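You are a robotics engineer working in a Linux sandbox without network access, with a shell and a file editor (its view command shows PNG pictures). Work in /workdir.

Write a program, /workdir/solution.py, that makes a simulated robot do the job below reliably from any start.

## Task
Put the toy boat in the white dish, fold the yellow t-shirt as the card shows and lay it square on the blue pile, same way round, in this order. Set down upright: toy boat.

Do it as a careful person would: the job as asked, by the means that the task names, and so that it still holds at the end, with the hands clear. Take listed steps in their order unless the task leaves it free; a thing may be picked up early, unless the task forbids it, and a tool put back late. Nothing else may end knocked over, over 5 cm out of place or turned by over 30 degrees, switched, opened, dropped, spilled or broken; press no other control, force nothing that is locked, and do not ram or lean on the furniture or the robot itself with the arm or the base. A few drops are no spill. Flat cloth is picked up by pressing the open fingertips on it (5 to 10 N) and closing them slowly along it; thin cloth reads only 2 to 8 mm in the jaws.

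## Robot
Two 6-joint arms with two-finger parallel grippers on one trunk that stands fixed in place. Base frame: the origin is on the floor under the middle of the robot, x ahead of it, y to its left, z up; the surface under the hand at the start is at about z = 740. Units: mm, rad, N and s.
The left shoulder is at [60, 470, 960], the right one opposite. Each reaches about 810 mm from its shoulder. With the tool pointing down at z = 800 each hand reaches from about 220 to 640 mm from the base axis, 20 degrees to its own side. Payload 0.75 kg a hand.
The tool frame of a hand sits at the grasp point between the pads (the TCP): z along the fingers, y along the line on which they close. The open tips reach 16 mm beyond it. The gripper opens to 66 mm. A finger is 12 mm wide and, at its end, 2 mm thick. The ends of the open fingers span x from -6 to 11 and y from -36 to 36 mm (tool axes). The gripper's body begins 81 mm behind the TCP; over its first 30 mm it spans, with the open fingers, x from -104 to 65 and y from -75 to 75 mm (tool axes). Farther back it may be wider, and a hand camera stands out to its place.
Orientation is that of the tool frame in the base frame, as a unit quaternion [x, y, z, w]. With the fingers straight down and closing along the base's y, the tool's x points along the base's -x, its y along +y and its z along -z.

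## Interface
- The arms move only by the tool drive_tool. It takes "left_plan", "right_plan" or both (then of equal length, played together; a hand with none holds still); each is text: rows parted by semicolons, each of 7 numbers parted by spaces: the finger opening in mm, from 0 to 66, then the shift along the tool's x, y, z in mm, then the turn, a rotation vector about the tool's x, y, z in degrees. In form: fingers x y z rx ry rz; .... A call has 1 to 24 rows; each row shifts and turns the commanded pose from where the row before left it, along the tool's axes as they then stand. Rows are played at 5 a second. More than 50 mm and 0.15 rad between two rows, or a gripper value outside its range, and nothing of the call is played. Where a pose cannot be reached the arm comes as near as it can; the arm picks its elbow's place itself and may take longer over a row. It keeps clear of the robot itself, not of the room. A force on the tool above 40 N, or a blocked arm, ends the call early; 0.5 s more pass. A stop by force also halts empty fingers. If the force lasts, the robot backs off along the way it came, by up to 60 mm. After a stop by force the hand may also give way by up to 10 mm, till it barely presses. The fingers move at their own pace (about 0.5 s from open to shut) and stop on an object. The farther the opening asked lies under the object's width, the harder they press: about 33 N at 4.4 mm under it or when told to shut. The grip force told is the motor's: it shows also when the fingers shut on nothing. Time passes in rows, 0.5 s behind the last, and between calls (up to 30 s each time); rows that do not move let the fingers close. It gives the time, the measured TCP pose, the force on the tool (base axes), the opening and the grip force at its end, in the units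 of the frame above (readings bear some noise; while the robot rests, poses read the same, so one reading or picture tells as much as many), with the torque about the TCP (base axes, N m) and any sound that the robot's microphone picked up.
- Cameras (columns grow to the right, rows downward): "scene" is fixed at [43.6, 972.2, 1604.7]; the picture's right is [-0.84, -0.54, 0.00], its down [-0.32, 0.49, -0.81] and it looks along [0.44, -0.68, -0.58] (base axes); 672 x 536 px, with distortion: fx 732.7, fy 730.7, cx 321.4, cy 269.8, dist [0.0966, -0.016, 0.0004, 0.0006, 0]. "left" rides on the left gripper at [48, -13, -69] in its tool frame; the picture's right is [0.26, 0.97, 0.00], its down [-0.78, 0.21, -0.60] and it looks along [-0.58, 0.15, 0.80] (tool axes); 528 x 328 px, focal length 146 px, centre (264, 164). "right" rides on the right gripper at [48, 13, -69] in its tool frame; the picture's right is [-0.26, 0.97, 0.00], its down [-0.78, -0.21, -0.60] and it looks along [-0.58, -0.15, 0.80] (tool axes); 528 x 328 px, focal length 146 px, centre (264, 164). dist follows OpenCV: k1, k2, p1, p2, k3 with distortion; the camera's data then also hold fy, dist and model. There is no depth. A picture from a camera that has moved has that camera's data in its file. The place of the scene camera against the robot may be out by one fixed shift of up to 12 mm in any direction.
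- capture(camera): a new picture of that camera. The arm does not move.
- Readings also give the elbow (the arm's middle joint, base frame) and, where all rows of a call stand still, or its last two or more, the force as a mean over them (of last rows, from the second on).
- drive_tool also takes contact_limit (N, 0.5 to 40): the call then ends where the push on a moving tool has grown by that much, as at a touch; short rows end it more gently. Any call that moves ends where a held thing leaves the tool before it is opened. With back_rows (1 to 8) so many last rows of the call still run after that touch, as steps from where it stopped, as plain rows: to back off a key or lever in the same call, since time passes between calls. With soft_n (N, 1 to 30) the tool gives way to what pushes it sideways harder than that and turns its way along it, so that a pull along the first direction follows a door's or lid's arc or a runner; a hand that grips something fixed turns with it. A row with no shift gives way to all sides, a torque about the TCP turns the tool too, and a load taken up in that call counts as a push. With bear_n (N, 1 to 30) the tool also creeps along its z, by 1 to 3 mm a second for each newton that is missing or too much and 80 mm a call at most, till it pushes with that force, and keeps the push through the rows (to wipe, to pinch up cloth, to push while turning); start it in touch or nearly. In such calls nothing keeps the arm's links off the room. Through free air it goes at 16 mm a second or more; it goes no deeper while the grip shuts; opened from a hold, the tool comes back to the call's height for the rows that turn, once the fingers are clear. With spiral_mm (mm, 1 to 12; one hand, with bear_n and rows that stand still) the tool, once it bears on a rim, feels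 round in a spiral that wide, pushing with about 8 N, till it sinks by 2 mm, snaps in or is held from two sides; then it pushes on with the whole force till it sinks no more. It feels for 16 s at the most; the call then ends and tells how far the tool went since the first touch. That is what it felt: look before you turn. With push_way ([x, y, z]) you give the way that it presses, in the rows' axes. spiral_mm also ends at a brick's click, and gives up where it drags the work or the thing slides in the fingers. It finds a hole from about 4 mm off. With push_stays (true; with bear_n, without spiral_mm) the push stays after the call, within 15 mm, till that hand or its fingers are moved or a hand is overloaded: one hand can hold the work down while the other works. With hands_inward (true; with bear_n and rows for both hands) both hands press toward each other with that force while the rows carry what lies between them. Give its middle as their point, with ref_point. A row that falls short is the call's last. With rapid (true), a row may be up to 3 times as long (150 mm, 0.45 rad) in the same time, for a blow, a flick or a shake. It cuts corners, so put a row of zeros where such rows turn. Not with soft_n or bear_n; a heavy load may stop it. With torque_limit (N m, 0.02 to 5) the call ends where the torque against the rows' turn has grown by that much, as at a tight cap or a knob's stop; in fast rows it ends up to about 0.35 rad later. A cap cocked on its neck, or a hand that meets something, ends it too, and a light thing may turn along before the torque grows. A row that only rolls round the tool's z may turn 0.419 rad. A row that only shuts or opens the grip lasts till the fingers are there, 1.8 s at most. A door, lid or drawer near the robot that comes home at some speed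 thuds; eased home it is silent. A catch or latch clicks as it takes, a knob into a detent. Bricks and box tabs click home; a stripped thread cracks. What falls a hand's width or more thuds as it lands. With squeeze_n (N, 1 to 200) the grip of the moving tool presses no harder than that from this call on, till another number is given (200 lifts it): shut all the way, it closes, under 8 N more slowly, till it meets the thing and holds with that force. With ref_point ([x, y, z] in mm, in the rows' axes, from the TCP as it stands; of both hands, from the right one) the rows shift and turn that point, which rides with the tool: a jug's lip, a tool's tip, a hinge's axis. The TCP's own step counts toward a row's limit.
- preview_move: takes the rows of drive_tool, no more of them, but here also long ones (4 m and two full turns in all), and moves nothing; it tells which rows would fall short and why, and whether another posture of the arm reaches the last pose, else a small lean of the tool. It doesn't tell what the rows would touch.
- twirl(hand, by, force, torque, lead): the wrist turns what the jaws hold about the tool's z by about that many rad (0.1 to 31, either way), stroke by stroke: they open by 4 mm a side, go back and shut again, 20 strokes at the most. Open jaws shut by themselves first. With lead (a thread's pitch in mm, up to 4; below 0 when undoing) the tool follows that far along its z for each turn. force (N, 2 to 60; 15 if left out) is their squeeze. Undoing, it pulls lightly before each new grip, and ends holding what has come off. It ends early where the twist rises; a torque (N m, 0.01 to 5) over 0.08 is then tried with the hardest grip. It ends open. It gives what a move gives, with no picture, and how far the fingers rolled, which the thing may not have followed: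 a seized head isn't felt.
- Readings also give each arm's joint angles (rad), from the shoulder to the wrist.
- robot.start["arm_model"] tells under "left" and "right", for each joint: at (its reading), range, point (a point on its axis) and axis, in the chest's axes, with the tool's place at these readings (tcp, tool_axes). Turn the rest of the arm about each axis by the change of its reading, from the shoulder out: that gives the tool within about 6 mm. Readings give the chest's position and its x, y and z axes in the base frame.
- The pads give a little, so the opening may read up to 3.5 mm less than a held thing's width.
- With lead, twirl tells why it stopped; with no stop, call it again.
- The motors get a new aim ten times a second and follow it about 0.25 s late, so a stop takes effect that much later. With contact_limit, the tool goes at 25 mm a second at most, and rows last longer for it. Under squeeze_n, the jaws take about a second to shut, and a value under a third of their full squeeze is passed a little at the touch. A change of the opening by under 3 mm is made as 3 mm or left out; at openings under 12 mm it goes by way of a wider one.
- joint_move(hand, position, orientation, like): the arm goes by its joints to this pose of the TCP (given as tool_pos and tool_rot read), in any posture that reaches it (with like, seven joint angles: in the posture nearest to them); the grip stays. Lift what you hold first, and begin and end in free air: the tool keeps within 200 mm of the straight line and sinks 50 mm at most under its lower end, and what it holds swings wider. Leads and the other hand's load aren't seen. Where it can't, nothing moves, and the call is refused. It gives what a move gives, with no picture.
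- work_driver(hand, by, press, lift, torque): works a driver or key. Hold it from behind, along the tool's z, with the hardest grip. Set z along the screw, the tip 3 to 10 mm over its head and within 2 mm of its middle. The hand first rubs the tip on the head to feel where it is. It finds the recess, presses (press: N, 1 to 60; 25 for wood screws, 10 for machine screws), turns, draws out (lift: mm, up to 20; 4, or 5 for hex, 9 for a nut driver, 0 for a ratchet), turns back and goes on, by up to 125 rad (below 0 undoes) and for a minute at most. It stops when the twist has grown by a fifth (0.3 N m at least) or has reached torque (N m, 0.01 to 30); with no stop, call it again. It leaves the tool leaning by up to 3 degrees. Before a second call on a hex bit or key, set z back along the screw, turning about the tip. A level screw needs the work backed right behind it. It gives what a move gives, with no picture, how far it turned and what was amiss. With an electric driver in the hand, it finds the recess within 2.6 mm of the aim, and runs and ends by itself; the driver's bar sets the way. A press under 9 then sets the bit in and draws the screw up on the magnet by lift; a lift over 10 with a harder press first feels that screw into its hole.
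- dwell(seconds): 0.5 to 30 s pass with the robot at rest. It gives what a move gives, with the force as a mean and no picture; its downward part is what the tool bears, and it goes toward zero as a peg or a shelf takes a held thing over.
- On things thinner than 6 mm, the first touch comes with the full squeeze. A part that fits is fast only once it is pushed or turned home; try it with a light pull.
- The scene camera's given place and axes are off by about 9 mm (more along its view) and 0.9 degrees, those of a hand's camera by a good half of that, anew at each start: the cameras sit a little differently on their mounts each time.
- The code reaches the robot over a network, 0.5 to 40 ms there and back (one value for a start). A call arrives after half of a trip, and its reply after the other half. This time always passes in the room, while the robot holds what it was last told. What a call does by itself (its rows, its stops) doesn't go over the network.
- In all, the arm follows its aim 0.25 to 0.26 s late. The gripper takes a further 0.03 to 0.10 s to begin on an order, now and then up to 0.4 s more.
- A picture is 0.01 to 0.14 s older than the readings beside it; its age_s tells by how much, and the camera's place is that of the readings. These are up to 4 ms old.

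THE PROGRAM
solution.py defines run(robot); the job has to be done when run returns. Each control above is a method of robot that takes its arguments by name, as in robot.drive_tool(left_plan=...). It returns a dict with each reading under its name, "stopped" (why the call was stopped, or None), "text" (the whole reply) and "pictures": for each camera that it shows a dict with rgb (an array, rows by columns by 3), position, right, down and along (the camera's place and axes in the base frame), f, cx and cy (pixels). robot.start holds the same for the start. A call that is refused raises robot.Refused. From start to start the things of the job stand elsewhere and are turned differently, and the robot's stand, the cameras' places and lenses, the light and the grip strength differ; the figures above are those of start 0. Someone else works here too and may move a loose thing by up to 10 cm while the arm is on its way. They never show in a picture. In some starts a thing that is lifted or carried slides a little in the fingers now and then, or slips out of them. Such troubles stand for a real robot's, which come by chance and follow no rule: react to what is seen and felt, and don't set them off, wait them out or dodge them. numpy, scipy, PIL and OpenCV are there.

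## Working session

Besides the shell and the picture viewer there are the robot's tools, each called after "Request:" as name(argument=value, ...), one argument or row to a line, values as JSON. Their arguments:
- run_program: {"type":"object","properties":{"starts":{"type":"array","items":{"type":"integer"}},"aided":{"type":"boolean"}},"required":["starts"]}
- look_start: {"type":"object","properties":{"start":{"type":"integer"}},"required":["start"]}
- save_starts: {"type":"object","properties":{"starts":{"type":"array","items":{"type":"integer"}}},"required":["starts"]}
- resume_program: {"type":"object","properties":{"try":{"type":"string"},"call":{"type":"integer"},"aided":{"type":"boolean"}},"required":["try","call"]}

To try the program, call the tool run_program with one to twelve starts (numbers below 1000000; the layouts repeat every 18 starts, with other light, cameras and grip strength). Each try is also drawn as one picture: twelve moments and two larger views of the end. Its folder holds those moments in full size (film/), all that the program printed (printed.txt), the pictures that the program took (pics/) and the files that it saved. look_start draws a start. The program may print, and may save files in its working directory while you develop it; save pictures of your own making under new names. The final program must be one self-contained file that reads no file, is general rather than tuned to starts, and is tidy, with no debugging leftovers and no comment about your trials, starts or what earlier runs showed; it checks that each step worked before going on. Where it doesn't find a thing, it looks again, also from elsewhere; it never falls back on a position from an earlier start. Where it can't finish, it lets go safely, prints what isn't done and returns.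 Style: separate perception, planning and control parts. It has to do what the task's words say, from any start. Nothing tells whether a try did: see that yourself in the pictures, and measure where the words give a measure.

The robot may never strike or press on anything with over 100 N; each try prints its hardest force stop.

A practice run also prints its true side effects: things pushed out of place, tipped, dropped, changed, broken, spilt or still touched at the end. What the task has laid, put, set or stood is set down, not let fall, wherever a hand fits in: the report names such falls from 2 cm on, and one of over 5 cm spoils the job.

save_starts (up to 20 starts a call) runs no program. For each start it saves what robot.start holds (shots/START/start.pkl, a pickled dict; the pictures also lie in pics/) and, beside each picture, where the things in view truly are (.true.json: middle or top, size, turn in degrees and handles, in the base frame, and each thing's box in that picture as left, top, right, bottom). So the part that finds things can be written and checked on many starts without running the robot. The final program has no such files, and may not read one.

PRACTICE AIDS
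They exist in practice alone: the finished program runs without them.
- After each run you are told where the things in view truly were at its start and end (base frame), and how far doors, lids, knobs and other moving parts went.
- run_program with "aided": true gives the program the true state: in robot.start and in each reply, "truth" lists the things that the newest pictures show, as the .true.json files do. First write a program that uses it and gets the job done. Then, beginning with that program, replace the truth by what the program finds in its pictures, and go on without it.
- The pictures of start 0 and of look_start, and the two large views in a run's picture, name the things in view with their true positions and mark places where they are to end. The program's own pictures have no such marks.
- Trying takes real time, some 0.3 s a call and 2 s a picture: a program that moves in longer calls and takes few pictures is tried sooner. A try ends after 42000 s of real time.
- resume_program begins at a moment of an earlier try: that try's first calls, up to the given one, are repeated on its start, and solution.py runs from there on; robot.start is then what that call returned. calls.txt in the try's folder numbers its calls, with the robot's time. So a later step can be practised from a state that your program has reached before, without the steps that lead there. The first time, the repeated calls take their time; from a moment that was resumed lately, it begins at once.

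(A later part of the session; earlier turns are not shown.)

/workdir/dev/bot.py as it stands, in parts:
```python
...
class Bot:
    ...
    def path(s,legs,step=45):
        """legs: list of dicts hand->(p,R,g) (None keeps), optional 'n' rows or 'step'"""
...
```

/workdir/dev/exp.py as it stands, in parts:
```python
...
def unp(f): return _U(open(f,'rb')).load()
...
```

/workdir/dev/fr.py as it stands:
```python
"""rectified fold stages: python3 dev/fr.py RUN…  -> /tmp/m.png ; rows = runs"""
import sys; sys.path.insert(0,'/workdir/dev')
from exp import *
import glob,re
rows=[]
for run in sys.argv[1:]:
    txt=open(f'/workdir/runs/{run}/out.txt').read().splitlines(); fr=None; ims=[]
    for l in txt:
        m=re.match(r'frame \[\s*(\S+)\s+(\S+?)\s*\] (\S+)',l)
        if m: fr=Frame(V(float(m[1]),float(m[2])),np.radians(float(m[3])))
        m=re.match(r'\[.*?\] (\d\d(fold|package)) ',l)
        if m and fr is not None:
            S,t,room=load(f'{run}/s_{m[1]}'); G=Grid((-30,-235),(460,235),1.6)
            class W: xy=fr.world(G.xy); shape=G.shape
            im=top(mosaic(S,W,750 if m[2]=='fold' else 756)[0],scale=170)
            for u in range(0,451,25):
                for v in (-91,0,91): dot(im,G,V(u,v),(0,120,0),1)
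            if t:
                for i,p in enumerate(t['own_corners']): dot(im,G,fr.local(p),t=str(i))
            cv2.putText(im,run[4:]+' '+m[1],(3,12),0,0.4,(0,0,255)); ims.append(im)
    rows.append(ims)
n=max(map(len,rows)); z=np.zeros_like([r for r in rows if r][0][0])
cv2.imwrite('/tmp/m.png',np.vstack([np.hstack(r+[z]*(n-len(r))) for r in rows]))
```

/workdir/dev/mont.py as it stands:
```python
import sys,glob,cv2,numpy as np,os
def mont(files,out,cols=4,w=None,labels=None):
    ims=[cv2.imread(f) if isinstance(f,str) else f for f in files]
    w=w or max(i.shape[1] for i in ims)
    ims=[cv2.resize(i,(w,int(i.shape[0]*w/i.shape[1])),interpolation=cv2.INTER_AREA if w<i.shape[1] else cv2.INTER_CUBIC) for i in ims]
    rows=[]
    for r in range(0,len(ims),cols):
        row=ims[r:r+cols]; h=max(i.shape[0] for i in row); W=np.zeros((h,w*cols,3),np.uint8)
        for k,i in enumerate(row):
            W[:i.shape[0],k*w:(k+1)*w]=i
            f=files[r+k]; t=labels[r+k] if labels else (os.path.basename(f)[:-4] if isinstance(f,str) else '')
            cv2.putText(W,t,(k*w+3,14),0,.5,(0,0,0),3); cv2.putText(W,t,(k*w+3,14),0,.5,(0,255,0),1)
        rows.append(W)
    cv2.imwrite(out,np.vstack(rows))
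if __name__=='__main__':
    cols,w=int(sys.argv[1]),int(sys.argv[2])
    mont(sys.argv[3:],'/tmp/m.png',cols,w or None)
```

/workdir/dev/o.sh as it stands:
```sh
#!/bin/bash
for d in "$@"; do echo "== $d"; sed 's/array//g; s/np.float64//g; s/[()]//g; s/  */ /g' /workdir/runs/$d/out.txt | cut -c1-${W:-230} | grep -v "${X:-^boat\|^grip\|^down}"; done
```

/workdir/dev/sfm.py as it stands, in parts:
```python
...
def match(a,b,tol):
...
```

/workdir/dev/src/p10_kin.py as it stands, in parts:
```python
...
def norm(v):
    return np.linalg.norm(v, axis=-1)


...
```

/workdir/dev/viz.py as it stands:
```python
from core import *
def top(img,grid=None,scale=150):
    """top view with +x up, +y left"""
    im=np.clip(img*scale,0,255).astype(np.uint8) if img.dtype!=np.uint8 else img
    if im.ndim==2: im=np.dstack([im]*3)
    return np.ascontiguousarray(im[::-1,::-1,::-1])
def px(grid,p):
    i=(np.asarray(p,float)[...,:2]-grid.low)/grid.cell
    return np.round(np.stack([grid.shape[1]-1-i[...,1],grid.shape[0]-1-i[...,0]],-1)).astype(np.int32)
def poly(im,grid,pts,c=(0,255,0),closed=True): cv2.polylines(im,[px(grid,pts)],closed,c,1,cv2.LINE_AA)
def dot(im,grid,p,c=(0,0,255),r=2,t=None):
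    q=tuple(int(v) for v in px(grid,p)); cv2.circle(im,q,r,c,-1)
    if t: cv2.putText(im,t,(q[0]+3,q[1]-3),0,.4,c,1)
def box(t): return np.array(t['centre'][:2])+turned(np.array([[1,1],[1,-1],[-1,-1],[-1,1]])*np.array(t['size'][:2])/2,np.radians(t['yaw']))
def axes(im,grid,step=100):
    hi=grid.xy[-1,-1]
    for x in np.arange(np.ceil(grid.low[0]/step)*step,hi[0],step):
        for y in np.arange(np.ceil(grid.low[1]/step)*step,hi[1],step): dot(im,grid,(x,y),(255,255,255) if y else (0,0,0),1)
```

View /tmp/m.png

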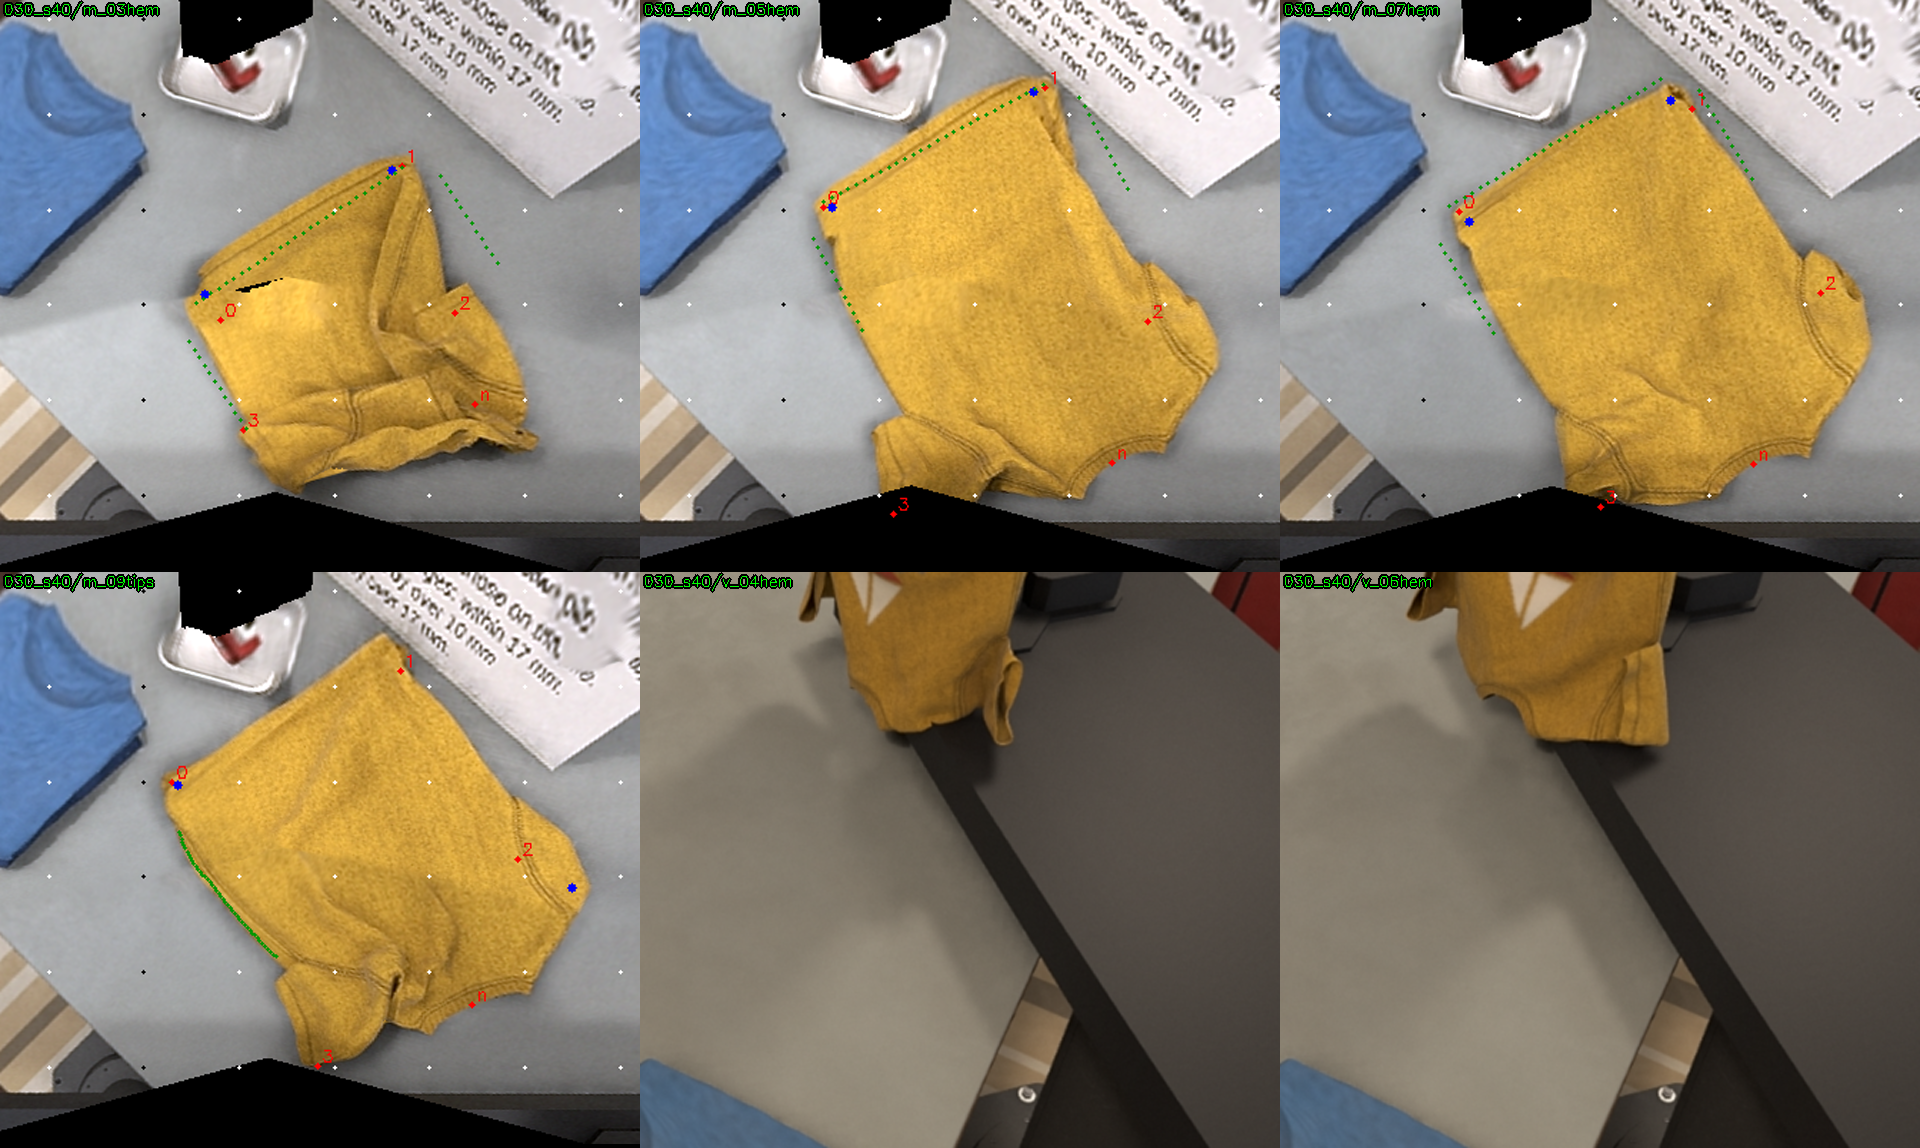

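```bash
cd /workdir/dev; cat > t30.py <<'E'
from exp import *
import glob,re,ast
rows=[]
for d in sorted(glob.glob('../runs/02[89]_*')+glob.glob('../runs/03*_*')):
    if not os.path.exists(d+'/out.txt'): continue
    ev=[]
    for l in open(d+'/out.txt'):
        m=re.match(r'\[\d+ t=.*?\] (\d\d)?(tips|hem|flat|stretch) (\[\[.*?\]\]) (\[.*?\])(.*)',l)
        if m: ev.append((m[1],m[2],np.array(ast.literal_eval(m[3])+[ast.literal_eval(m[4])]),m[5]))
        elif l.startswith('Looking'): ev.append((None,'mishap',None,l))
    for i,e in enumerate(ev):
        if e[1]=='stretch':
            tips=[np.array(x.split(),float) for x in re.findall(r'\[([^\],]*)\]',e[3])[:2]]
            names='H0 H1 S2 S3 N'.split(); held=[]
            for t in tips:
                dd=norm(e[2]-t); held.append('%s:%3d'%(names[dd.argmin()],dd.min()))
            nx=ev[i+1] if i+1<len(ev) else None
            out='' if nx is None else 'mishap' if nx[1]=='mishap' else '%s%s hem %d'%(nx[0],nx[1],norm(nx[2][0]-nx[2][1]))
            aft=[x[1] for x in ev[i+2:] if x[0] or x[1]=='mishap'][:1]
            kind=''.join(sorted(h[0] if int(h.split(':')[1])<75 else 'x' for h in held))
            if kind=='HS': kind+='diag' if {h[:2] for h in held} in ({'H0','S2'},{'H1','S3'}) else 'side'
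            rows.append((kind,os.path.basename(d),ev[i-1][0],*held,'span %d'%norm(tips[0]-tips[1]),'hangz',(e[2][:,2]-740).astype(int),out,aft))
for r in sorted(rows,key=lambda r:r[:3]): print(*r)
E
python3 t30.py
```

```text
HN 028_start7 08 H1:  3 N: 37 span 453 hangz [207 444 331 178 419] 10tips hem 164 ['tips']
HN 028_start7 10 H0: 51 N:  7 span 516 hangz [422 261 473 331 453] 12tips hem 167 []
HN 028_start7 12 H0: 38 N: 17 span 519 hangz [439 254 350 319 446]  []
HN 029_start22 09 N: 25 H1: 23 span 496 hangz [268 461 313 421 433] 11hem hem 274 ['mishap']
HN 030_start30 08 N: 48 H0: 18 span 506 hangz [440 257 302 307 426] 10hem hem 194 ['mishap']
HSdiag 028_start1 05 S3: 23 H1: 50 span 507 hangz [294 419 215 461 277] 07tips hem 250 ['tips']
HSdiag 028_start1 07 S3: 23 H1: 11 span 529 hangz [319 449 179 442 266] 09tips hem 293 ['hem']
HSdiag 028_start7 04 H1: 15 S3: 10 span 530 hangz [340 439 174 450 265] 06tips hem 228 ['tips']
HSdiag 028_start7 06 H1: 12 S3: 74 span 507 hangz [381 439 263 459 391] 08tips hem 216 ['tips']
HSdiag 029_start22 05 S3: 18 H1: 11 span 480 hangz [312 442 204 439 254] 07tips hem 282 ['tips']
HSdiag 029_start22 12 S3:  8 H1:  5 span 548 hangz [334 457 179 440 273]  []
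HSdiag 030_start30 03 S3: 16 H1: 15 span 529 hangz [316 442 198 451 283] 05tips hem 256 ['mishap']
HSdiag 030_start30 06 S2: 49 H0: 15 span 527 hangz [444 315 436 231 288] 08tips hem 185 ['hem']
HSdiag 030_start31 08 S3: 44 H1: 18 span 470 hangz [302 445 223 418 397] 10tips hem 189 ['tips']
HSdiag 030_start31 10 S3: 19 H1:  5 span 534 hangz [299 457 186 433 309] 12tips hem 251 []
HSdiag 030_start31 12 S3: 12 H1: 51 span 544 hangz [274 407 222 456 302]  []
HSdiag 030_start40 09 H0: 10 S2: 69 span 541 hangz [455 282 399 243 358] 11tips hem 244 ['tips']
HSdiag 030_start40 11 H0:  6 S2: 11 span 534 hangz [437 280 452 206 298] 13tips hem 269 []
HSdiag 030_start40 13 H0: 37 S2: 47 span 532 hangz [417 303 473 221 333]  []
Hx 028_start7 02 H1:  9 N:112 span 432 hangz [308 453 302 271 379] 04tips hem 216 ['tips']
Hx 029_start22 07 S3: 82 H1: 13 span 480 hangz [314 440 259 382 348] 09tips hem 292 ['hem']
NS 028_start4 02 S3:  5 N: 40 span 318 hangz [154  80 260 432 451] 04tips hem 219 ['tips']
NS 029_start22 01 S3: 65 N: 34 span 288 hangz [179 123 267 391 424] 03hem hem 233 ['tips']
NS 030_start30 01 S3: 54 N: 51 span 305 hangz [186 113 280 395 432] 03tips hem 208 ['tips']
NS 030_start40 01 S3: 58 N: 69 span 300 hangz [181 136 278 397 406] 03hem hem 250 ['hem']
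Nx 028_start10 01 H0:152 N: 40 span 254 hangz [298 216 269 281 409] 03tips hem 60 ['mishap']
SS 028_start0 01 S3: 59 S2:  6 span 464 hangz [192 195 444 386 345] 03tips hem 306 ['hem']
SS 028_start0 03 S3: 18 S2: 10 span 514 hangz [176 194 448 439 384] 05hem hem 317 ['flat']
SS 028_start1 01 S3: 71 S2:  7 span 498 hangz [198 190 449 380 365] 03hem hem 304 ['tips']
SS 028_start1 09 S3: 10 S2: 15 span 538 hangz [160 167 442 440 386] 11hem hem 323 ['mishap']
SS 028_start10 04 S3: 20 S2: 29 span 466 hangz [163 149 436 449 485] 06hem hem 307 ['flat']
SS 028_start11 01 S3: 29 S2:  8 span 499 hangz [200 192 440 420 376] 03hem hem 303 ['flat']
SS 028_start2 01 S3: 59 S2: 20 span 463 hangz [193 195 431 387 332] 03hem hem 325 ['flat']
SS 028_start3 01 S3: 73 S2: 12 span 494 hangz [198 196 458 373 353] 03tips hem 310 ['mishap']
SS 028_start4 04 S3:  8 S2: 67 span 414 hangz [186 160 411 441 441] 06tips hem 276 ['hem']
SS 028_start4 06 S3:  6 S2: 11 span 530 hangz [148 144 472 440 464] 08hem hem 321 ['hem']
SS 028_start5 01 S3: 55 S2: 10 span 488 hangz [194 188 444 395 354] 03hem hem 310 ['flat']
SS 028_start6 01 S3: 67 S2: 14 span 496 hangz [194 187 447 383 344] 03hem hem 313 ['flat']
SS 028_start8 01 S3: 67 S2: 18 span 490 hangz [209 194 444 394 351] 03hem hem 309 ['flat']
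SS 028_start9 01 S3: 72 S2: 12 span 513 hangz [202 194 447 380 373] 03hem hem 297 ['flat']
SS 029_start12 01 S3: 59 S2: 10 span 488 hangz [196 194 445 386 348] 03hem hem 306 ['flat']
SS 029_start13 01 S3: 66 S2: 21 span 519 hangz [203 195 442 390 376] 03hem hem 294 ['flat']
SS 029_start15 01 S3: 59 S2: 14 span 493 hangz [191 188 448 391 345] 03hem hem 306 ['flat']
SS 029_start17 01 S3: 48 S2: 11 span 485 hangz [201 200 442 399 359] 03hem hem 324 ['flat']
SS 029_start18 01 S3: 60 S2: 19 span 513 hangz [206 200 446 399 379] 03hem hem 320 ['flat']
SS 029_start19 01 S3: 64 S2: 23 span 463 hangz [192 197 450 382 342] 03hem hem 295 ['flat']
SS 029_start20 01 S3: 47 S2: 31 span 492 hangz [197 199 447 403 356] 03hem hem 310 ['flat']
SS 029_start21 01 S3: 56 S2: 12 span 489 hangz [200 198 446 401 361] 03hem hem 324 ['flat']
SS 029_start23 01 S3: 62 S2:  9 span 518 hangz [201 199 448 392 389] 03hem hem 294 ['flat']
SS 030_start25 01 S3: 70 S2: 28 span 491 hangz [201 196 442 384 347] 03hem hem 324 ['flat']
SS 030_start26 01 S3: 58 S2: 20 span 493 hangz [207 195 445 403 373] 03hem hem 303 ['flat']
SS 030_start27 01 S3: 66 S2:  6 span 493 hangz [195 183 447 386 347] 03hem hem 322 ['flat']
SS 030_start28 01 S3: 57 S2:  7 span 493 hangz [195 184 446 393 378] 03hem hem 306 ['flat']
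SS 030_start29 01 S3: 73 S2:  6 span 520 hangz [203 195 451 378 368] 03hem hem 294 ['flat']
SS 030_start31 01 S3: 70 S2: 14 span 518 hangz [202 190 439 387 371] mishap ['tips']
SS 030_start32 01 S3: 57 S2:  8 span 485 hangz [196 192 451 390 359] 03hem hem 303 ['flat']
SS 030_start35 01 S3: 50 S2: 22 span 495 hangz [194 188 443 400 377] 03hem hem 313 ['flat']
SS 030_start39 01 S3: 45 S2: 19 span 489 hangz [194 195 433 400 344] 03hem hem 321 ['flat']
Sx 028_start3 04 S2: 19 N:137 span 317 hangz [146 196 437 291 372] 06tips hem 194 ['mishap']
Sx 028_start3 08 S2: 89 S3: 49 span 405 hangz [198 189 357 423 341] 10hem hem 278 []
Sx 030_start24 01 S3: 76 S2: 17 span 496 hangz [200 193 444 376 366] 03hem hem 312 ['flat']
Sx 030_start31 04 S3: 72 H0:138 span 280 hangz [341 306 165 473 303] 06tips hem 129 ['tips']
Sx 030_start31 06 S3: 75 S2:  4 span 392 hangz [164 167 449 402 376] 08tips hem 205 ['tips']
xx 028_start1 12 H1:109 S3: 94 span 486 hangz [346 368 224 363 347]  []
xx 029_start16 02 S3: 90 S2: 80 span 379 hangz [265 232 374 354 300] 04hem hem 294 ['flat']
```

```bash
cd /workdir; W=220 dev/o.sh 030_start35 | tail -22 | grep -v "File\|\^\^"; W=220 dev/o.sh 030_start25 | tail -20| grep -v "File\|\^\^"; python3 dev/fr.py 030_start35 030_start25 030_start24 030_start26; cp /tmp/m.png /tmp/a.png; cd dev; cat hm.py; python3 hm.py 030_start35 030_start25 030_start24 030_start26
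```

```text
 shut 3.2 'right', 0.0, 25.4, [ 463.4, -237.4, 740. ], [-1.3, -1.2, 2.5], 124, 21 FIRM
 shut 5.5 'right', 2.4, 32.0, [ 446.1, -230.9, 740. ], [ 1.6, -7.3, 8.6], 97, 34 FIRM
fold held {'left': 7.7, 'right': 2.4}
hanging {'left': 7.6, 'right': 2.4} {'left': 202.59210246861306, 75.70419424836237, 'right': 198.92212825690564, -75.90216825630415}
[256 t=321.0 r=3620] over [[479.0, 264.0, 848.0], [505.0, 166.0, 895.0], [491.0, 172.0, 771.0], [509.0, 236.0, 894.0]] [479.0, 306.0, 814.0] [ 480.7 316.2 1015.3] [ 501.9 159.9 1007.7] [7.6, 2.3]
[261 t=324.2 r=3658] mid [[450.0, 273.0, 783.0], [442.0, 145.0, 785.0], [498.0, 165.0, 741.0], [450.0, 247.0, 789.0]] [464.0, 305.0, 742.0] [382.5 308.2 889.9] [402.4 146.9 889.4] [7.6, 2.2]
laid [ 0.3, 0.5, -0.3], 7.6 [-5. , -1.1, -7.7], 2.2
on pile Boxcentre=[375.1, 235.8], yaw=0.2864515201762293, size=[222. , 224.1] Boxcentre=[357.5, 224.7], yaw=0.1048383475737054, size=[216.6, 177.8] off [18.7 9.2] 10.4 40.8
[275 t=337.2 r=3757] 14pile [[426.0, 274.0, 799.0], [394.0, 117.0, 767.0], [494.0, 157.0, 741.0], [412.0, 232.0, 798.0]] [452.0, 326.0, 753.0] 825.0
 size [-0.6 40.3] out 6.3747538755941235 emblem 201 [-58.8 35.5] crease 0.066568576
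pushed [-1.4 76.7] [-4.8 -1.8 -9. ] [ 7. -8.8 -5.4]
Not done: the t-shirt is not folded neatly on the pile it is not the size of the others; its front is not on top, in the middle; it doesn't lie square on the pile.
Traceback most recent call last:
 fold_and_stackbench, boat_job
 raise Trouble"; ".joinamiss
core.Trouble: it is not the size of the others; its front is not on top, in the middle; it doesn't lie square on the pile
[289 t=353.9 r=3835] st [[410.0, 360.0, 799.0], [384.0, 203.0, 763.0], [481.0, 245.0, 741.0], [398.0, 317.0, 798.0]] [432.0, 412.0, 752.0] 825.0
[289 t=353.9 r=3835] pile {'name': 'folded blue t-shirt', 'centre': [347.0, 307.0, 771.0], 'size': [189.0, 229.0, 21.0], 'yaw': -81.0, 'tilt': 0, 'foot_top_z': [761.0, 782.0]}
[290 t=355.5 r=3837] end {'name': 'toy boat', 'centre': [590.0, 237.0, 762.0], 'size': [60.0, 28.0, 35.0], 'yaw': -24.0, 'tilt': 0, 'foot_top_z': [745.0, 780.0]}
fold held {'left': 7.2, 'right': 7.0}
hanging {'left': 7.0, 'right': 7.0} {'left': 207.32584515213145, 73.13130488315217, 'right': 201.9842563576616, -73.60999834625147}
[205 t=259.4 r=2646] over [[489.0, 295.0, 846.0], [474.0, 219.0, 878.0], [474.0, 194.0, 947.0], [495.0, 283.0, 931.0]] [507.0, 280.0, 845.0] [ 512.7 315.3 1024.2] [ 474. 175.2 1016.5] [6.9, 6.8]
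[210 t=262.6 r=2717] mid [[442.0, 300.0, 783.0], [404.0, 235.0, 787.0], [365.0, 227.0, 825.0], [394.0, 313.0, 809.0]] [479.0, 278.0, 787.0] [419.9 348.2 895.1] [378.3 202.6 894.9] [6.9, 6.8]
laid [3.1, 2.9, 0.2], 7.0 [ 6.9, -1.3, 3. ], 6.8
on pile Boxcentre=[349.2, 294.5], yaw=-0.22360328064200796, size=[216.9, 191.3] Boxcentre=[364.5, 288.6], yaw=-0.3068764806440294, size=[217.6, 178. ] off [-16.4 1. ] 4.8 24.7
[224 t=276.5 r=2908] 14pile [[440.0, 308.0, 787.0], [390.0, 229.0, 791.0], [338.0, 234.0, 793.0], [382.0, 316.0, 799.0]] [458.0, 300.0, 783.0] 823.0
 size [-6.7 7.4] out 6.217796311466202 emblem 186 [-89.5 7.7] crease 0.045222145
pushed [-0.6 90.3] [-2.9 -2.6 -7.4] [ 5.4 -7.1 -5.5]
Not done: the t-shirt is not folded neatly on the pile it doesn't lie square on the pile.
Traceback most recent call last:
 fold_and_stackbench, boat_job
 raise Trouble"; ".joinamiss
core.Trouble: it doesn't lie square on the pile
[238 t=293.7 r=2969] st [[467.0, 401.0, 787.0], [423.0, 319.0, 791.0], [371.0, 320.0, 793.0], [408.0, 405.0, 799.0]] [486.0, 394.0, 783.0] 823.0
[238 t=293.7 r=2969] pile {'name': 'folded blue t-shirt', 'centre': [396.0, 372.0, 771.0], 'size': [189.0, 229.0, 21.0], 'yaw': -105.0, 'tilt': 0, 'foot_top_z': [761.0, 782.0]}
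[239 t=295.2 r=2971] end {'name': 'toy boat', 'centre': [668.0, 258.0, 762.0], 'size': [60.0, 28.0, 35.0], 'yaw': 162.0, 'tilt': 0, 'foot_top_z': [745.0, 780.0]}
"""height maps on the pile: python3 hm.py RUN…"""
from exp import *
from mont import mont
import re
def relief(S,frame,G,zs):
    class W: xy=frame.world(G.xy); shape=G.shape
    costs=[]
    for z in zs:
        P=[flatten(s,W,z) for s in S]; f=[]
        for p,q in P:
            g=np.log(np.maximum(p,0.02)); g=cv2.GaussianBlur(g,None,0.8)-cv2.GaussianBlur(g,None,4); g/=np.sqrt(cv2.GaussianBlur((g*g).sum(2),None,4)+1e-5)[...,None]; f.append(g*(q>0)[...,None])
        c=sum((a*b).sum(2) for a,b in itertools.combinations(f,2)); costs.append(cv2.GaussianBlur(c,None,4))
    costs=ndimage.gaussian_filter1d(np.array(costs),0.7,axis=0); H=zs[costs.argmax(0)]; H=ndimage.median_filter(H,5)
    class W2: xy=frame.world(G.xy); shape=G.shape
    out=np.zeros(G.shape+(3,),np.float32)
    for z in np.unique(H): out[H==z]=mosaic(S,W2,z,1)[0][H==z]
    return H,out
if __name__=='__main__':
    ims=[];names=[]
    for run in sys.argv[1:]:
        S,t,room=load(f'{run}/s_st'); l=[l for l in open(f'/workdir/runs/{run}/out.txt') if '] pile {' in l][-1]; b=eval(l[l.index('{'):]); fr=Frame(V(*b['centre'][:2]),np.radians(b['yaw']+90))
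        G=Grid((-150,-140),(150,140),1.5); H,out=relief(S,fr,G,np.arange(738.,850,2.5))
        im=cv2.resize(top(out,scale=170),None,fx=2,fy=2,interpolation=cv2.INTER_CUBIC); hv=cv2.resize(cv2.applyColorMap(np.clip((H-772)*4,0,255).astype(np.uint8)[::-1,::-1],cv2.COLORMAP_JET),None,fx=2,fy=2)
        for i in (im,hv): cv2.polylines(i,[px(G,V(*[(a*114.5,c*94.5) for a,c in((1,1),(1,-1),(-1,-1),(-1,1))]))*2],True,(255,255,255),1)
        Y=is_yellow(out)&(H>770); print(run,'top',t['top_z'],'pct',np.percentile(H[ndimage.binary_erosion(Y,iterations=4)],[5,25,50,75,95,99.5])-782 if Y.sum()>2000 else '')
        ims+=[im,hv]; names+=[run[4:],'']
    mont(ims,'/tmp/m.png',4,376,names)
030_start35 top 825.0 pct [-4.   8.5 21.  31.  36.  38.5]
030_start25 top 823.0 pct [16.  26.  31.  36.  41.  43.5]
030_start24 top 831.0 pct [ 3.5 21.  28.5 31.  36.  43.5]
030_start26 top 831.0 pct [ 8.5 23.5 31.  33.5 41.  43.5]
```

View /tmp/a.png

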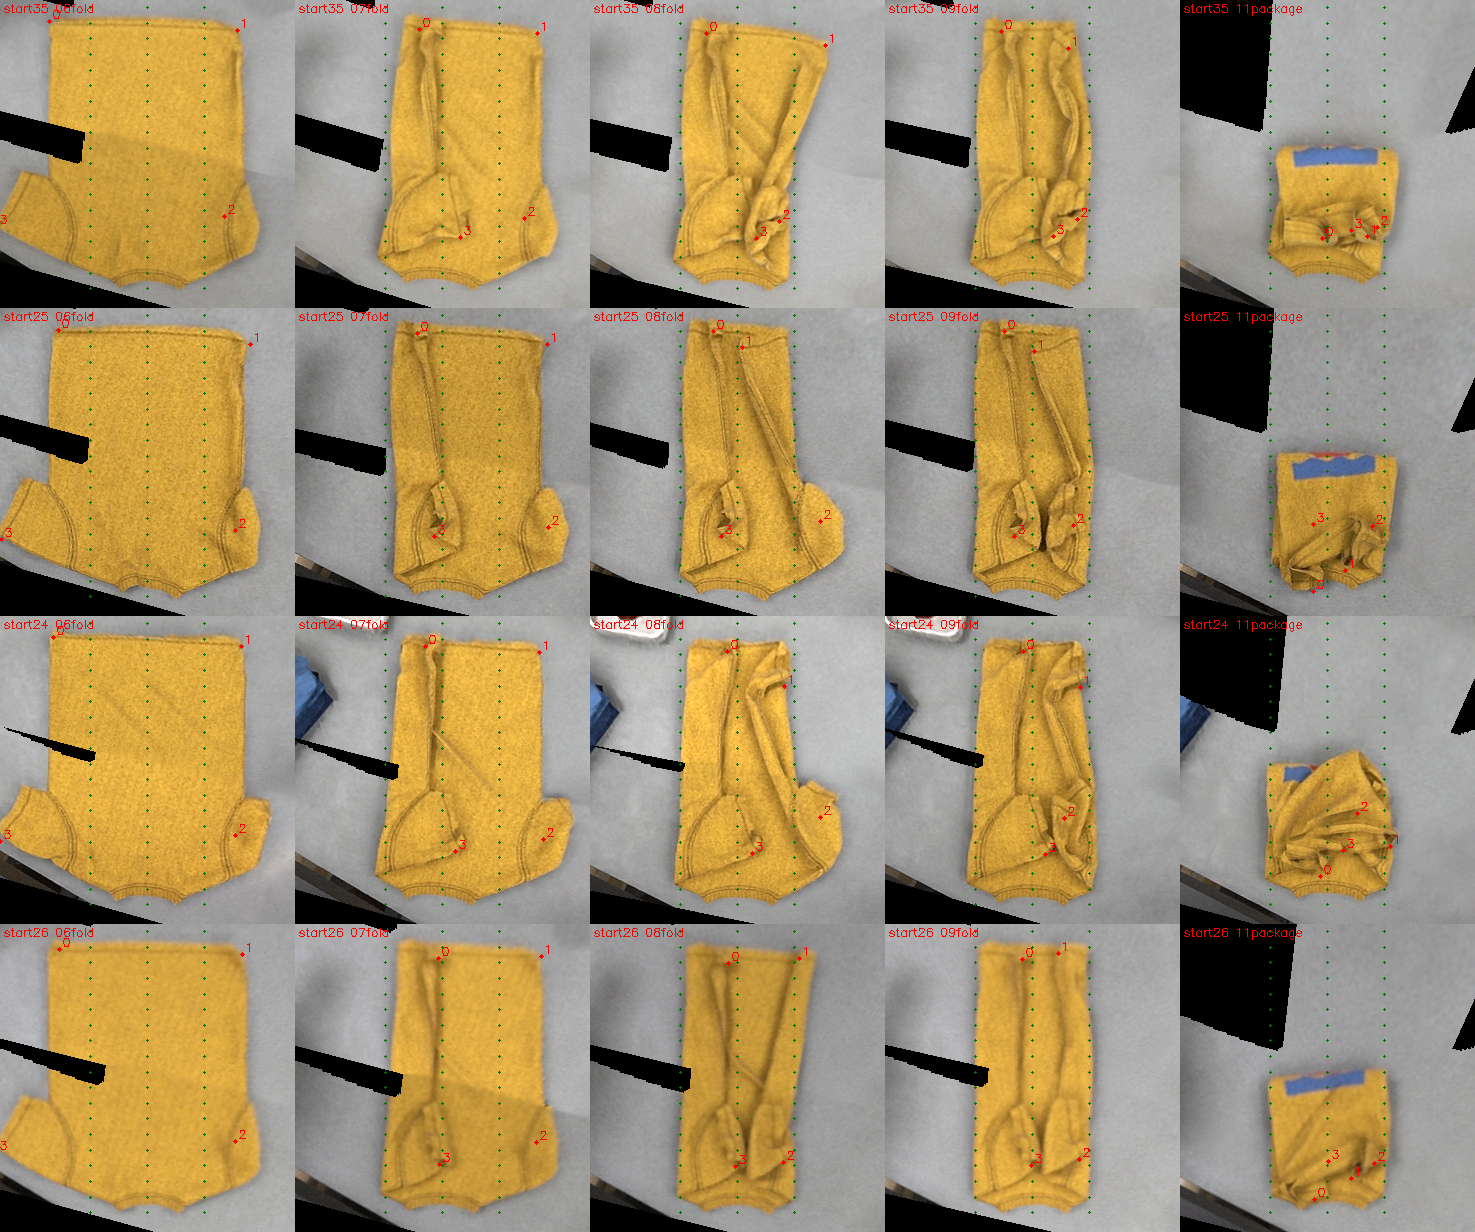

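View /tmp/m.png

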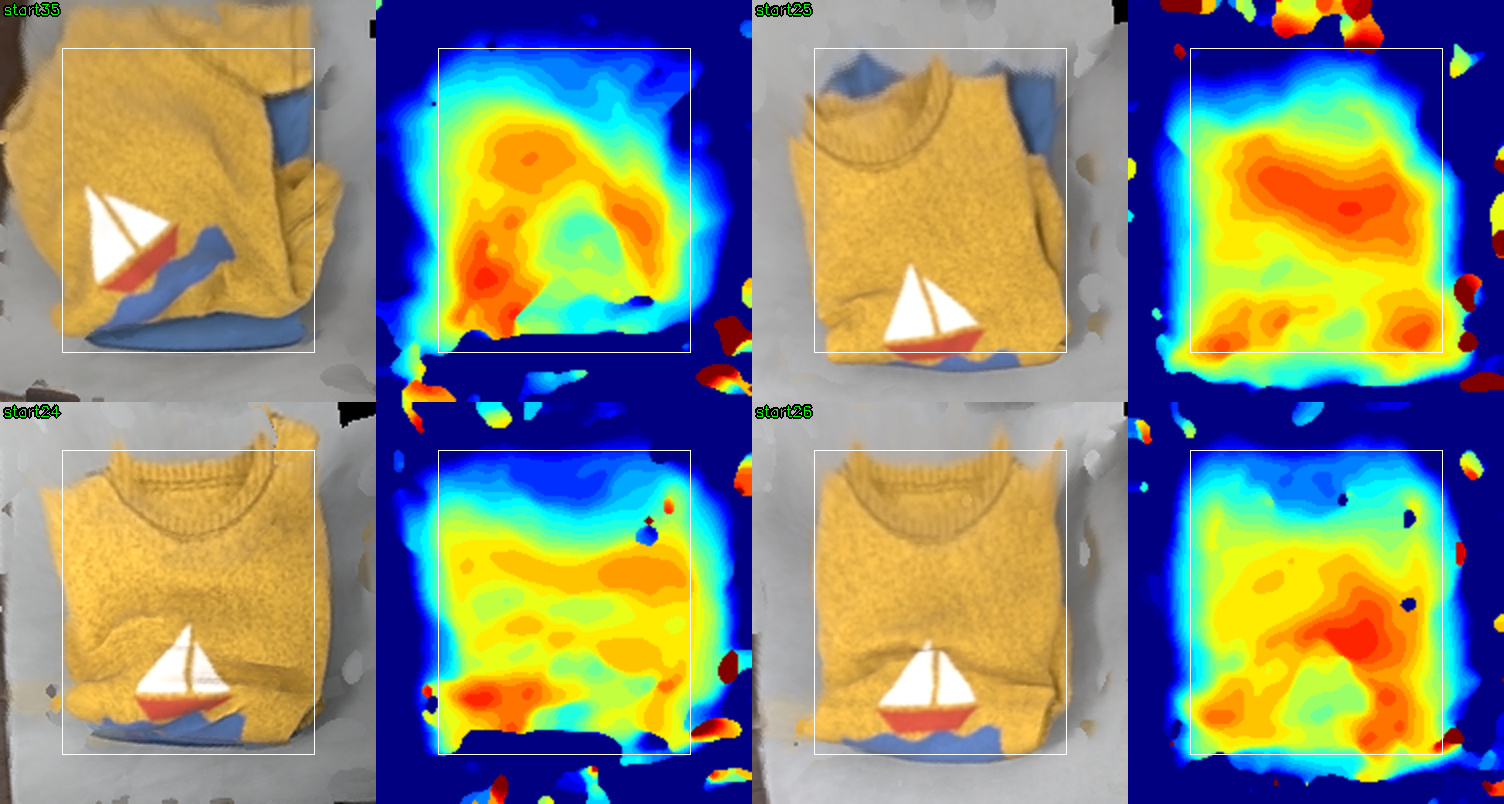

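```bash
cd /workdir; for d in runs/02[89]_* runs/030_*; do grep -q "^package" $d/out.txt || continue; echo "== $(basename $d)"; sed -n '/^package/,/ over /p' $d/out.txt | grep "^package\|shut\|fold held" | sed 's/array//g; s/np.float64//g; s/[()]//g; s/  */ /g' | cut -c1-170; grep "^on pile" $d/out.txt | sed 's/.*off/   off/'; done; cd dev; cat > /tmp/t.py <<'E'
import sys; sys.path.insert(0,'/workdir/dev')
from exp import *
from mont import mont
ims=[];ns=[]
for r in ('030_start25','030_start26','030_start24'):
    for tag in ('over','mid'):
        S,t,room=unp(f'/workdir/runs/{r}/h_{tag}.pkl')
        for s in S: ims.append(s.rgb[...,::-1].copy()); ns.append(r[4:]+tag+s.hand)
mont(ims,'/tmp/m.png',4,480,ns)
E
python3 /tmp/t.py
```

```text
== 028_start0
package Boxcentre=[ 342.4, -173.5], yaw=0.4832089781023637, size=[213.4, 178. ] -0.6 [[208.3, 61.9], [208.1, -66.9]]
 shut 2.2 'left', 8.4, 28.2, [383.3, -71.5, 740. ], [-3.2, -6.2, 9.4], -62, 28 'right', 6.3, 10.7, [ 449.9, -195.8, 740. ], [0.4, 2.4, 7.8], 118, 21
fold held {'left': 8.4, 'right': 6.1}
   off [2.8 2.7] 0.9 4.2
== 028_start10
package Boxcentre=[ 343.9, -172.8], yaw=0.4015117734981373, size=[221.1, 168.8] -4.9 [[213.3, 38.4], [211.9, -84.6]]
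 shut 2.2 'left', 8.4, 8.6, [394.1, -75.8, 740. ], [-0.5, -8.5, 8.5], -67, 34 'right', 7.8, 7.3, [ 455.1, -196.2, 740. ], [-0.8, -1.6, 4.7], 113, 14
fold held {'left': 8.2, 'right': 7.8}
   off [ 5.6 11.5] 6.5 23.1
== 028_start2
package Boxcentre=[ 355.3, -197.9], yaw=0.3684009516831513, size=[221.7, 206.3] -10.2 [[221.6, 64.6], [197.1, -96.7]]
 shut 2.3 'left', 4.0, 33.1, [395.8, -89.3, 740. ], [-5.5, -3.8, 3.1], -69, 21 'right', 7.3, 5.5, [ 461.6, -247.3, 740. ], [0.6, 1.6, 5.2], 111, 10
fold held {'left': 4.0, 'right': 4.6}
   off [ 3.3 -4.5] 8.7 22.2
== 028_start4
package Boxcentre=[ 321.7, -236.3], yaw=0.49077645753062665, size=[226.3, 198.4] -4.4 [[221.6, 67.8], [217.4, -84.6]]
 shut 2.1 'left', 4.5, 33.3, [ 357.2, -120.9, 740. ], [ 7.6, -0.9, 2.9], -62, 24 'right', 7.8, 26.9, [ 440.2, -260.2, 740. ], [-2.1, -2.5, 6.5], 118, 14
fold held {'left': 4.5, 'right': 7.8}
   off [-11.7  14. ] 7.0 27.0
   off [-20.5   8. ] 3.5 26.1
   off [-25.1   3.7] -1.4 27.2
   off [-25.5   3. ] -8.2 39.1
== 028_start5
package Boxcentre=[ 361.9, -164.3], yaw=0.43538200809805894, size=[223.3, 181.5] -5.1 [[230.7, 57.1], [221.3, -74.2]]
 shut 2.1 'left', 7.0, 19.6, [412.7, -59.8, 740. ], [-1.7, -8.8, 6.6], -65, 28 'right', 8.5, 19.0, [ 475. , -188.5, 740. ], [1.8, 3.1, 7.3], 115, 17
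fold held {'left': 7.0, 'right': 8.3}
   off [-13.1  -0.7] -3.4 18.9
== 028_start6
package Boxcentre=[ 356.8, -191.9], yaw=0.45555288807528926, size=[215.9, 194.4] -5.7 [[224.4, 52. ], [210.2, -92. ]]
 shut 2.4 'left', 7.4, 5.5, [400.2, -84.8, 740. ], [-4.3, -5.9, 2.9], -64, 21 'right', 7.6, 5.5, [ 468.7, -224.1, 740. ], [-0.1, 2. , 2.2], 116, 21
fold held {'left': 6.8, 'right': 7.2}
   off [-5.7  2.8] 3.2 11.3
== 028_start8
package Boxcentre=[ 352.3, -164.4], yaw=0.3267515965758935, size=[218.5, 178.6] -7.1 [[209.7, 49.8], [210.9, -84.4]]
 shut 2.2 'left', 8.1, 10.5, [398.5, -71.7, 740. ], [ 0.2, -7.9, 10.4], -71, 28 'right', 6.2, 25.4, [ 461.6, -202.8, 740. ], [-0.3, 1.8, 7.1], 109, 17
fold held {'left': 7.8, 'right': 6.0}
   off [4.2 6.8] -0.2 7.1
== 028_start9
package Boxcentre=[ 358.2, -165.6], yaw=0.2841710718989519, size=[212.4, 175.3] -8.8 [[215.6, 49. ], [208.6, -78.4]]
 shut 2.1 'left', 8.0, 22.5, [409.9, -74.1, 740. ], [ 0.9, -3.9, 9.1], -74, 28 'right', 7.3, 3.9, [ 460.9, -204.2, 740. ], [1. , 1.4, 6.7], 106, 21
fold held {'left': 7.4, 'right': 4.1}
   off [-2.8 -7. ] -10.2 24.0
== 029_start12
package Boxcentre=[ 333.3, -164.4], yaw=0.3831236744623737, size=[203.9, 204.1] -3.4 [[193.5, 67.2], [198.1, -85.5]]
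 shut 2.1 'left', 6.5, 24.8, [370.8, -62.2, 740. ], [-1.9, -8.2, 3.7], -68, 17 'right', 3.6, 31.2, [ 444. , -207.1, 740. ], [-0.1, 2.5, 5.1], 112, 21 
fold held {'left': 5.8, 'right': 3.6}
 shut 2.2 'right', 4.0, 29.0, [ 436.6, -215.6, 740. ], [-0.8, 1.4, 6.4], 112, 17 
fold held {'left': 5.8, 'right': 4.0}
   off [13.5  6.7] 6.8 26.3
== 029_start13
package Boxcentre=[ 346.1, -185.4], yaw=0.45204856588061365, size=[203.6, 188.5] -3.0 [[199.5, 58.9], [194.6, -78.5]]
 shut 2.1 'left', 7.6, 20.1, [385.5, -83.2, 740. ], [-2.9, -6.3, 9.4], -64, 24 'right', 8.7, 22.3, [ 452.7, -216.1, 740. ], [ 2.4, 1. , 10.6], 116, 21 
fold held {'left': 7.6, 'right': 8.7}
   off [-24.2  -4.4] 0.1 24.4
== 029_start15
package Boxcentre=[ 342.4, -193.9], yaw=0.2468463059484502, size=[209.4, 192.9] -20.5 [[192.2, 37.5], [ 161.3, -102.7]]
 shut 2.6 'left', 7.3, 29.2, [391.2, -99.1, 740. ], [-1.3, -5. , 8.4], -76, 24 'right', 8.4, 21.5, [ 448. , -242.2, 740. ], [-1.1, -2.4, 12.8], 104, 17 
fold held {'left': 7.3, 'right': 8.2}
   off [-5.8  5.9] 4.7 14.7
== 029_start16
package Boxcentre=[ 346.6, -234.4], yaw=0.5402437003805713, size=[198. , 186.9] -4.7 [[189.6, 49.2], [180.9, -84.9]]
 shut 2.2 'left', 8.4, 9.2, [ 376.5, -131.7, 740. ], [-3.3, -7.5, 9.1], -59, 28 'right', 8.4, 27.3, [ 453.5, -255.4, 740. ], [ 1.9, -1.9, 6.6], 121, 17 
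fold held {'left': 8.0, 'right': 8.4}
   off [-1.8  2.1] 0.3 2.7
== 029_start17
package Boxcentre=[ 356.3, -220.5], yaw=0.5116939252329948, size=[220.9, 216.8] -6.2 [[182.3, 55. ], [ 180.5, -114.7]]
 shut 2.1 'left', 7.2, 25.7, [ 377.6, -106.8, 740. ], [-4.2, -5.7, 6.5], -61, 21 'right', 7.6, 7.1, [ 478.2, -252.2, 740. ], [-2.3, -3. , 4. ], 119, 7 
fold held {'left': 6.8, 'right': 7.6}
   off [-4.  -9.2] -1.0 11.0
== 029_start18
package Boxcentre=[ 335.4, -180.1], yaw=0.4098787094149629, size=[222. , 200.1] -5.9 [[191.7, 64.4], [196.2, -89.9]]
 shut 2.3 'left', 8.1, 30.4, [370.3, -75.8, 740. ], [-2. , -6.7, 7.6], -67, 21 'right', 8.4, 12.5, [ 453.7, -216.9, 740. ], [ 0.5, -0. , 8.7], 113, 17 
fold held {'left': 7.8, 'right': 8.4}
   off [-13.9   4.7] 3.3 20.3
== 029_start19
package Boxcentre=[ 348.2, -208.5], yaw=0.6069598356944448, size=[214.4, 189.6] -0.7 [[194. , 65.8], [197.8, -77. ]]
 shut 2.2 'left', 6.5, 27.4, [372.8, -97.9, 740. ], [-2.5, -3. , 7.1], -55, 21 'right', 8.6, 7.0, [ 464.9, -220.7, 740. ], [-0.8, -0.2, 8.3], 125, 21 
fold held {'left': 6.5, 'right': 7.9}
   off [-9.9 -7.2] 0.3 10.4
== 029_start23
package Boxcentre=[ 348.5, -167.5], yaw=0.3560937447944205, size=[217.5, 206.6] -9.6 [[203.3, 57.4], [ 195.4, -106.3]]
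 shut 2.2 'left', 7.8, 16.6, [386.6, -62.9, 740. ], [-2.5, -4.8, 6.6], -70, 10 'right', 6.2, 4.6, [ 464.5, -216.1, 740. ], [0.4, 1.7, 4.5], 110, 21 
fold held {'left': 7.4, 'right': 6.2}
   off [-26.8   5.9] 6.7 39.2
== 030_start24
package Boxcentre=[ 356.9, -159.3], yaw=0.48114849205124816, size=[225.9, 199.8] 0.2 [[204.4, 72.4], [215.1, -66.8]]
 shut 2.1 'left', 8.9, 13.9, [389.7, -50. , 740. ], [-2.7, -4.3, 3.8], -62, 28 'right', 7.8, 4.6, [ 468., -178., 740.], [1.5, 2.2, 6.9], 118, 14 
fold held {'left': 8.4, 'right': 7.6}
   off [-2.1 -1.8] 2.6 6.8
== 030_start25
package Boxcentre=[ 354.4, -188.3], yaw=0.36497667760233493, size=[216.8, 186.5] -5.8 [[210.3, 53.7], [205. , -85.2]]
 shut 2.1 'left', 7.5, 31.2, [405.2, -87.5, 740. ], [ 0.6, -9.2, 7.7], -69, 28 'right', 7.0, 24.5, [ 466.6, -223.7, 740. ], [-1.8, 0.1, 10.3], 111, 14 
fold held {'left': 7.2, 'right': 7.0}
   off [-16.4   1. ] 4.8 24.7
== 030_start26
package Boxcentre=[ 350.4, -173.3], yaw=0.48082438790896903, size=[215.1, 188.4] 0.3 [[195.8, 68.3], [207.3, -71.9]]
 shut 2.2 'left', 8.6, 29.7, [384.8, -68.1, 740. ], [ 0.6, -6.3, 9.5], -62, 28 'right', 8.6, 7.9, [ 464.2, -196.8, 740. ], [ 0.1, -0.5, 8.7], 118, 14 
fold held {'left': 8.4, 'right': 8.0}
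   off [-0.8 -3.5] -1.4 6.1
== 030_start27
package Boxcentre=[ 354.4, -170.9], yaw=0.2808352493636962, size=[212.4, 192.1] -7.9 [[209.2, 55.5], [199. , -86.6]]
 shut 2.2 'left', 8.4, 12.6, [410.3, -75.1, 740. ], [-0.3, -4.2, 8. ], -74, 24 'right', 8.1, 7.5, [ 461.7, -219.1, 740. ], [ 2.2, 1.7, 10.1], 106, 17 
fold held {'left': 7.7, 'right': 7.7}
   off [6.7 0.3] 4.1 13.9
== 030_start28
package Boxcentre=[ 361.6, -174.1], yaw=0.4527739861890103, size=[207.3, 189.4] -2.4 [[210.8, 53. ], [203.1, -84.6]]
 shut 2.2 'left', 5.5, 17.7, [406.3, -71. , 740. ], [-3.3, -6.5, 8.5], -64, 24 'right', 6.1, 4.5, [ 469.7, -206. , 740. ], [1.4, 2.7, 6.2], 116, 21 
fold held {'left': 5.5, 'right': 5.5}
   off [-1.7 -0.9] 0.9 3.3
== 030_start32
package Boxcentre=[ 329.2, -207.6], yaw=0.5085003301814025, size=[206.1, 185.1] 0.3 [[198.7, 59.5], [201.8, -77.4]]
 shut 2.4 'left', 7.4, 10.7, [ 364.6, -101.8, 740. ], [-4.7, -7.3, 7.1], -61, 24 'right', 8.3, 13.9, [ 438.8, -230.2, 740. ], [-1.5, 1.5, 6.3], 119, 21 
fold held {'left': 7.2, 'right': 8.1}
   off [-0.1  2.5] 2.5 7.1
== 030_start35
package Boxcentre=[ 364.6, -181. ], yaw=0.3638447231538987, size=[211.6, 191.8] -7.8 [[205.6, 54.8], [201.9, -89.7]]
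 shut 2.1 'left', 8.0, 21.9, [406.3, -82.8, 740. ], [-2.1, -4.2, 6.2], -69, 21 'right', 1.8, 31.7, [ 476. , -221.2, 740. ], [ 0.6, -0.4, 5.4], 111, 21 
fold held {'left': 7.7, 'right': 1.8}
 shut 2.1 'right', 0.4, 0.1, [ 468.4, -229.6, 740. ], [-2. , -1.8, 2.1], 111, 17 
 shut 3.2 'right', 0.0, 25.4, [ 463.4, -237.4, 740. ], [-1.3, -1.2, 2.5], 124, 21 FIRM
 shut 5.5 'right', 2.4, 32.0, [ 446.1, -230.9, 740. ], [ 1.6, -7.3, 8.6], 97, 34 FIRM
fold held {'left': 7.7, 'right': 2.4}
   off [18.7  9.2] 10.4 40.8
```

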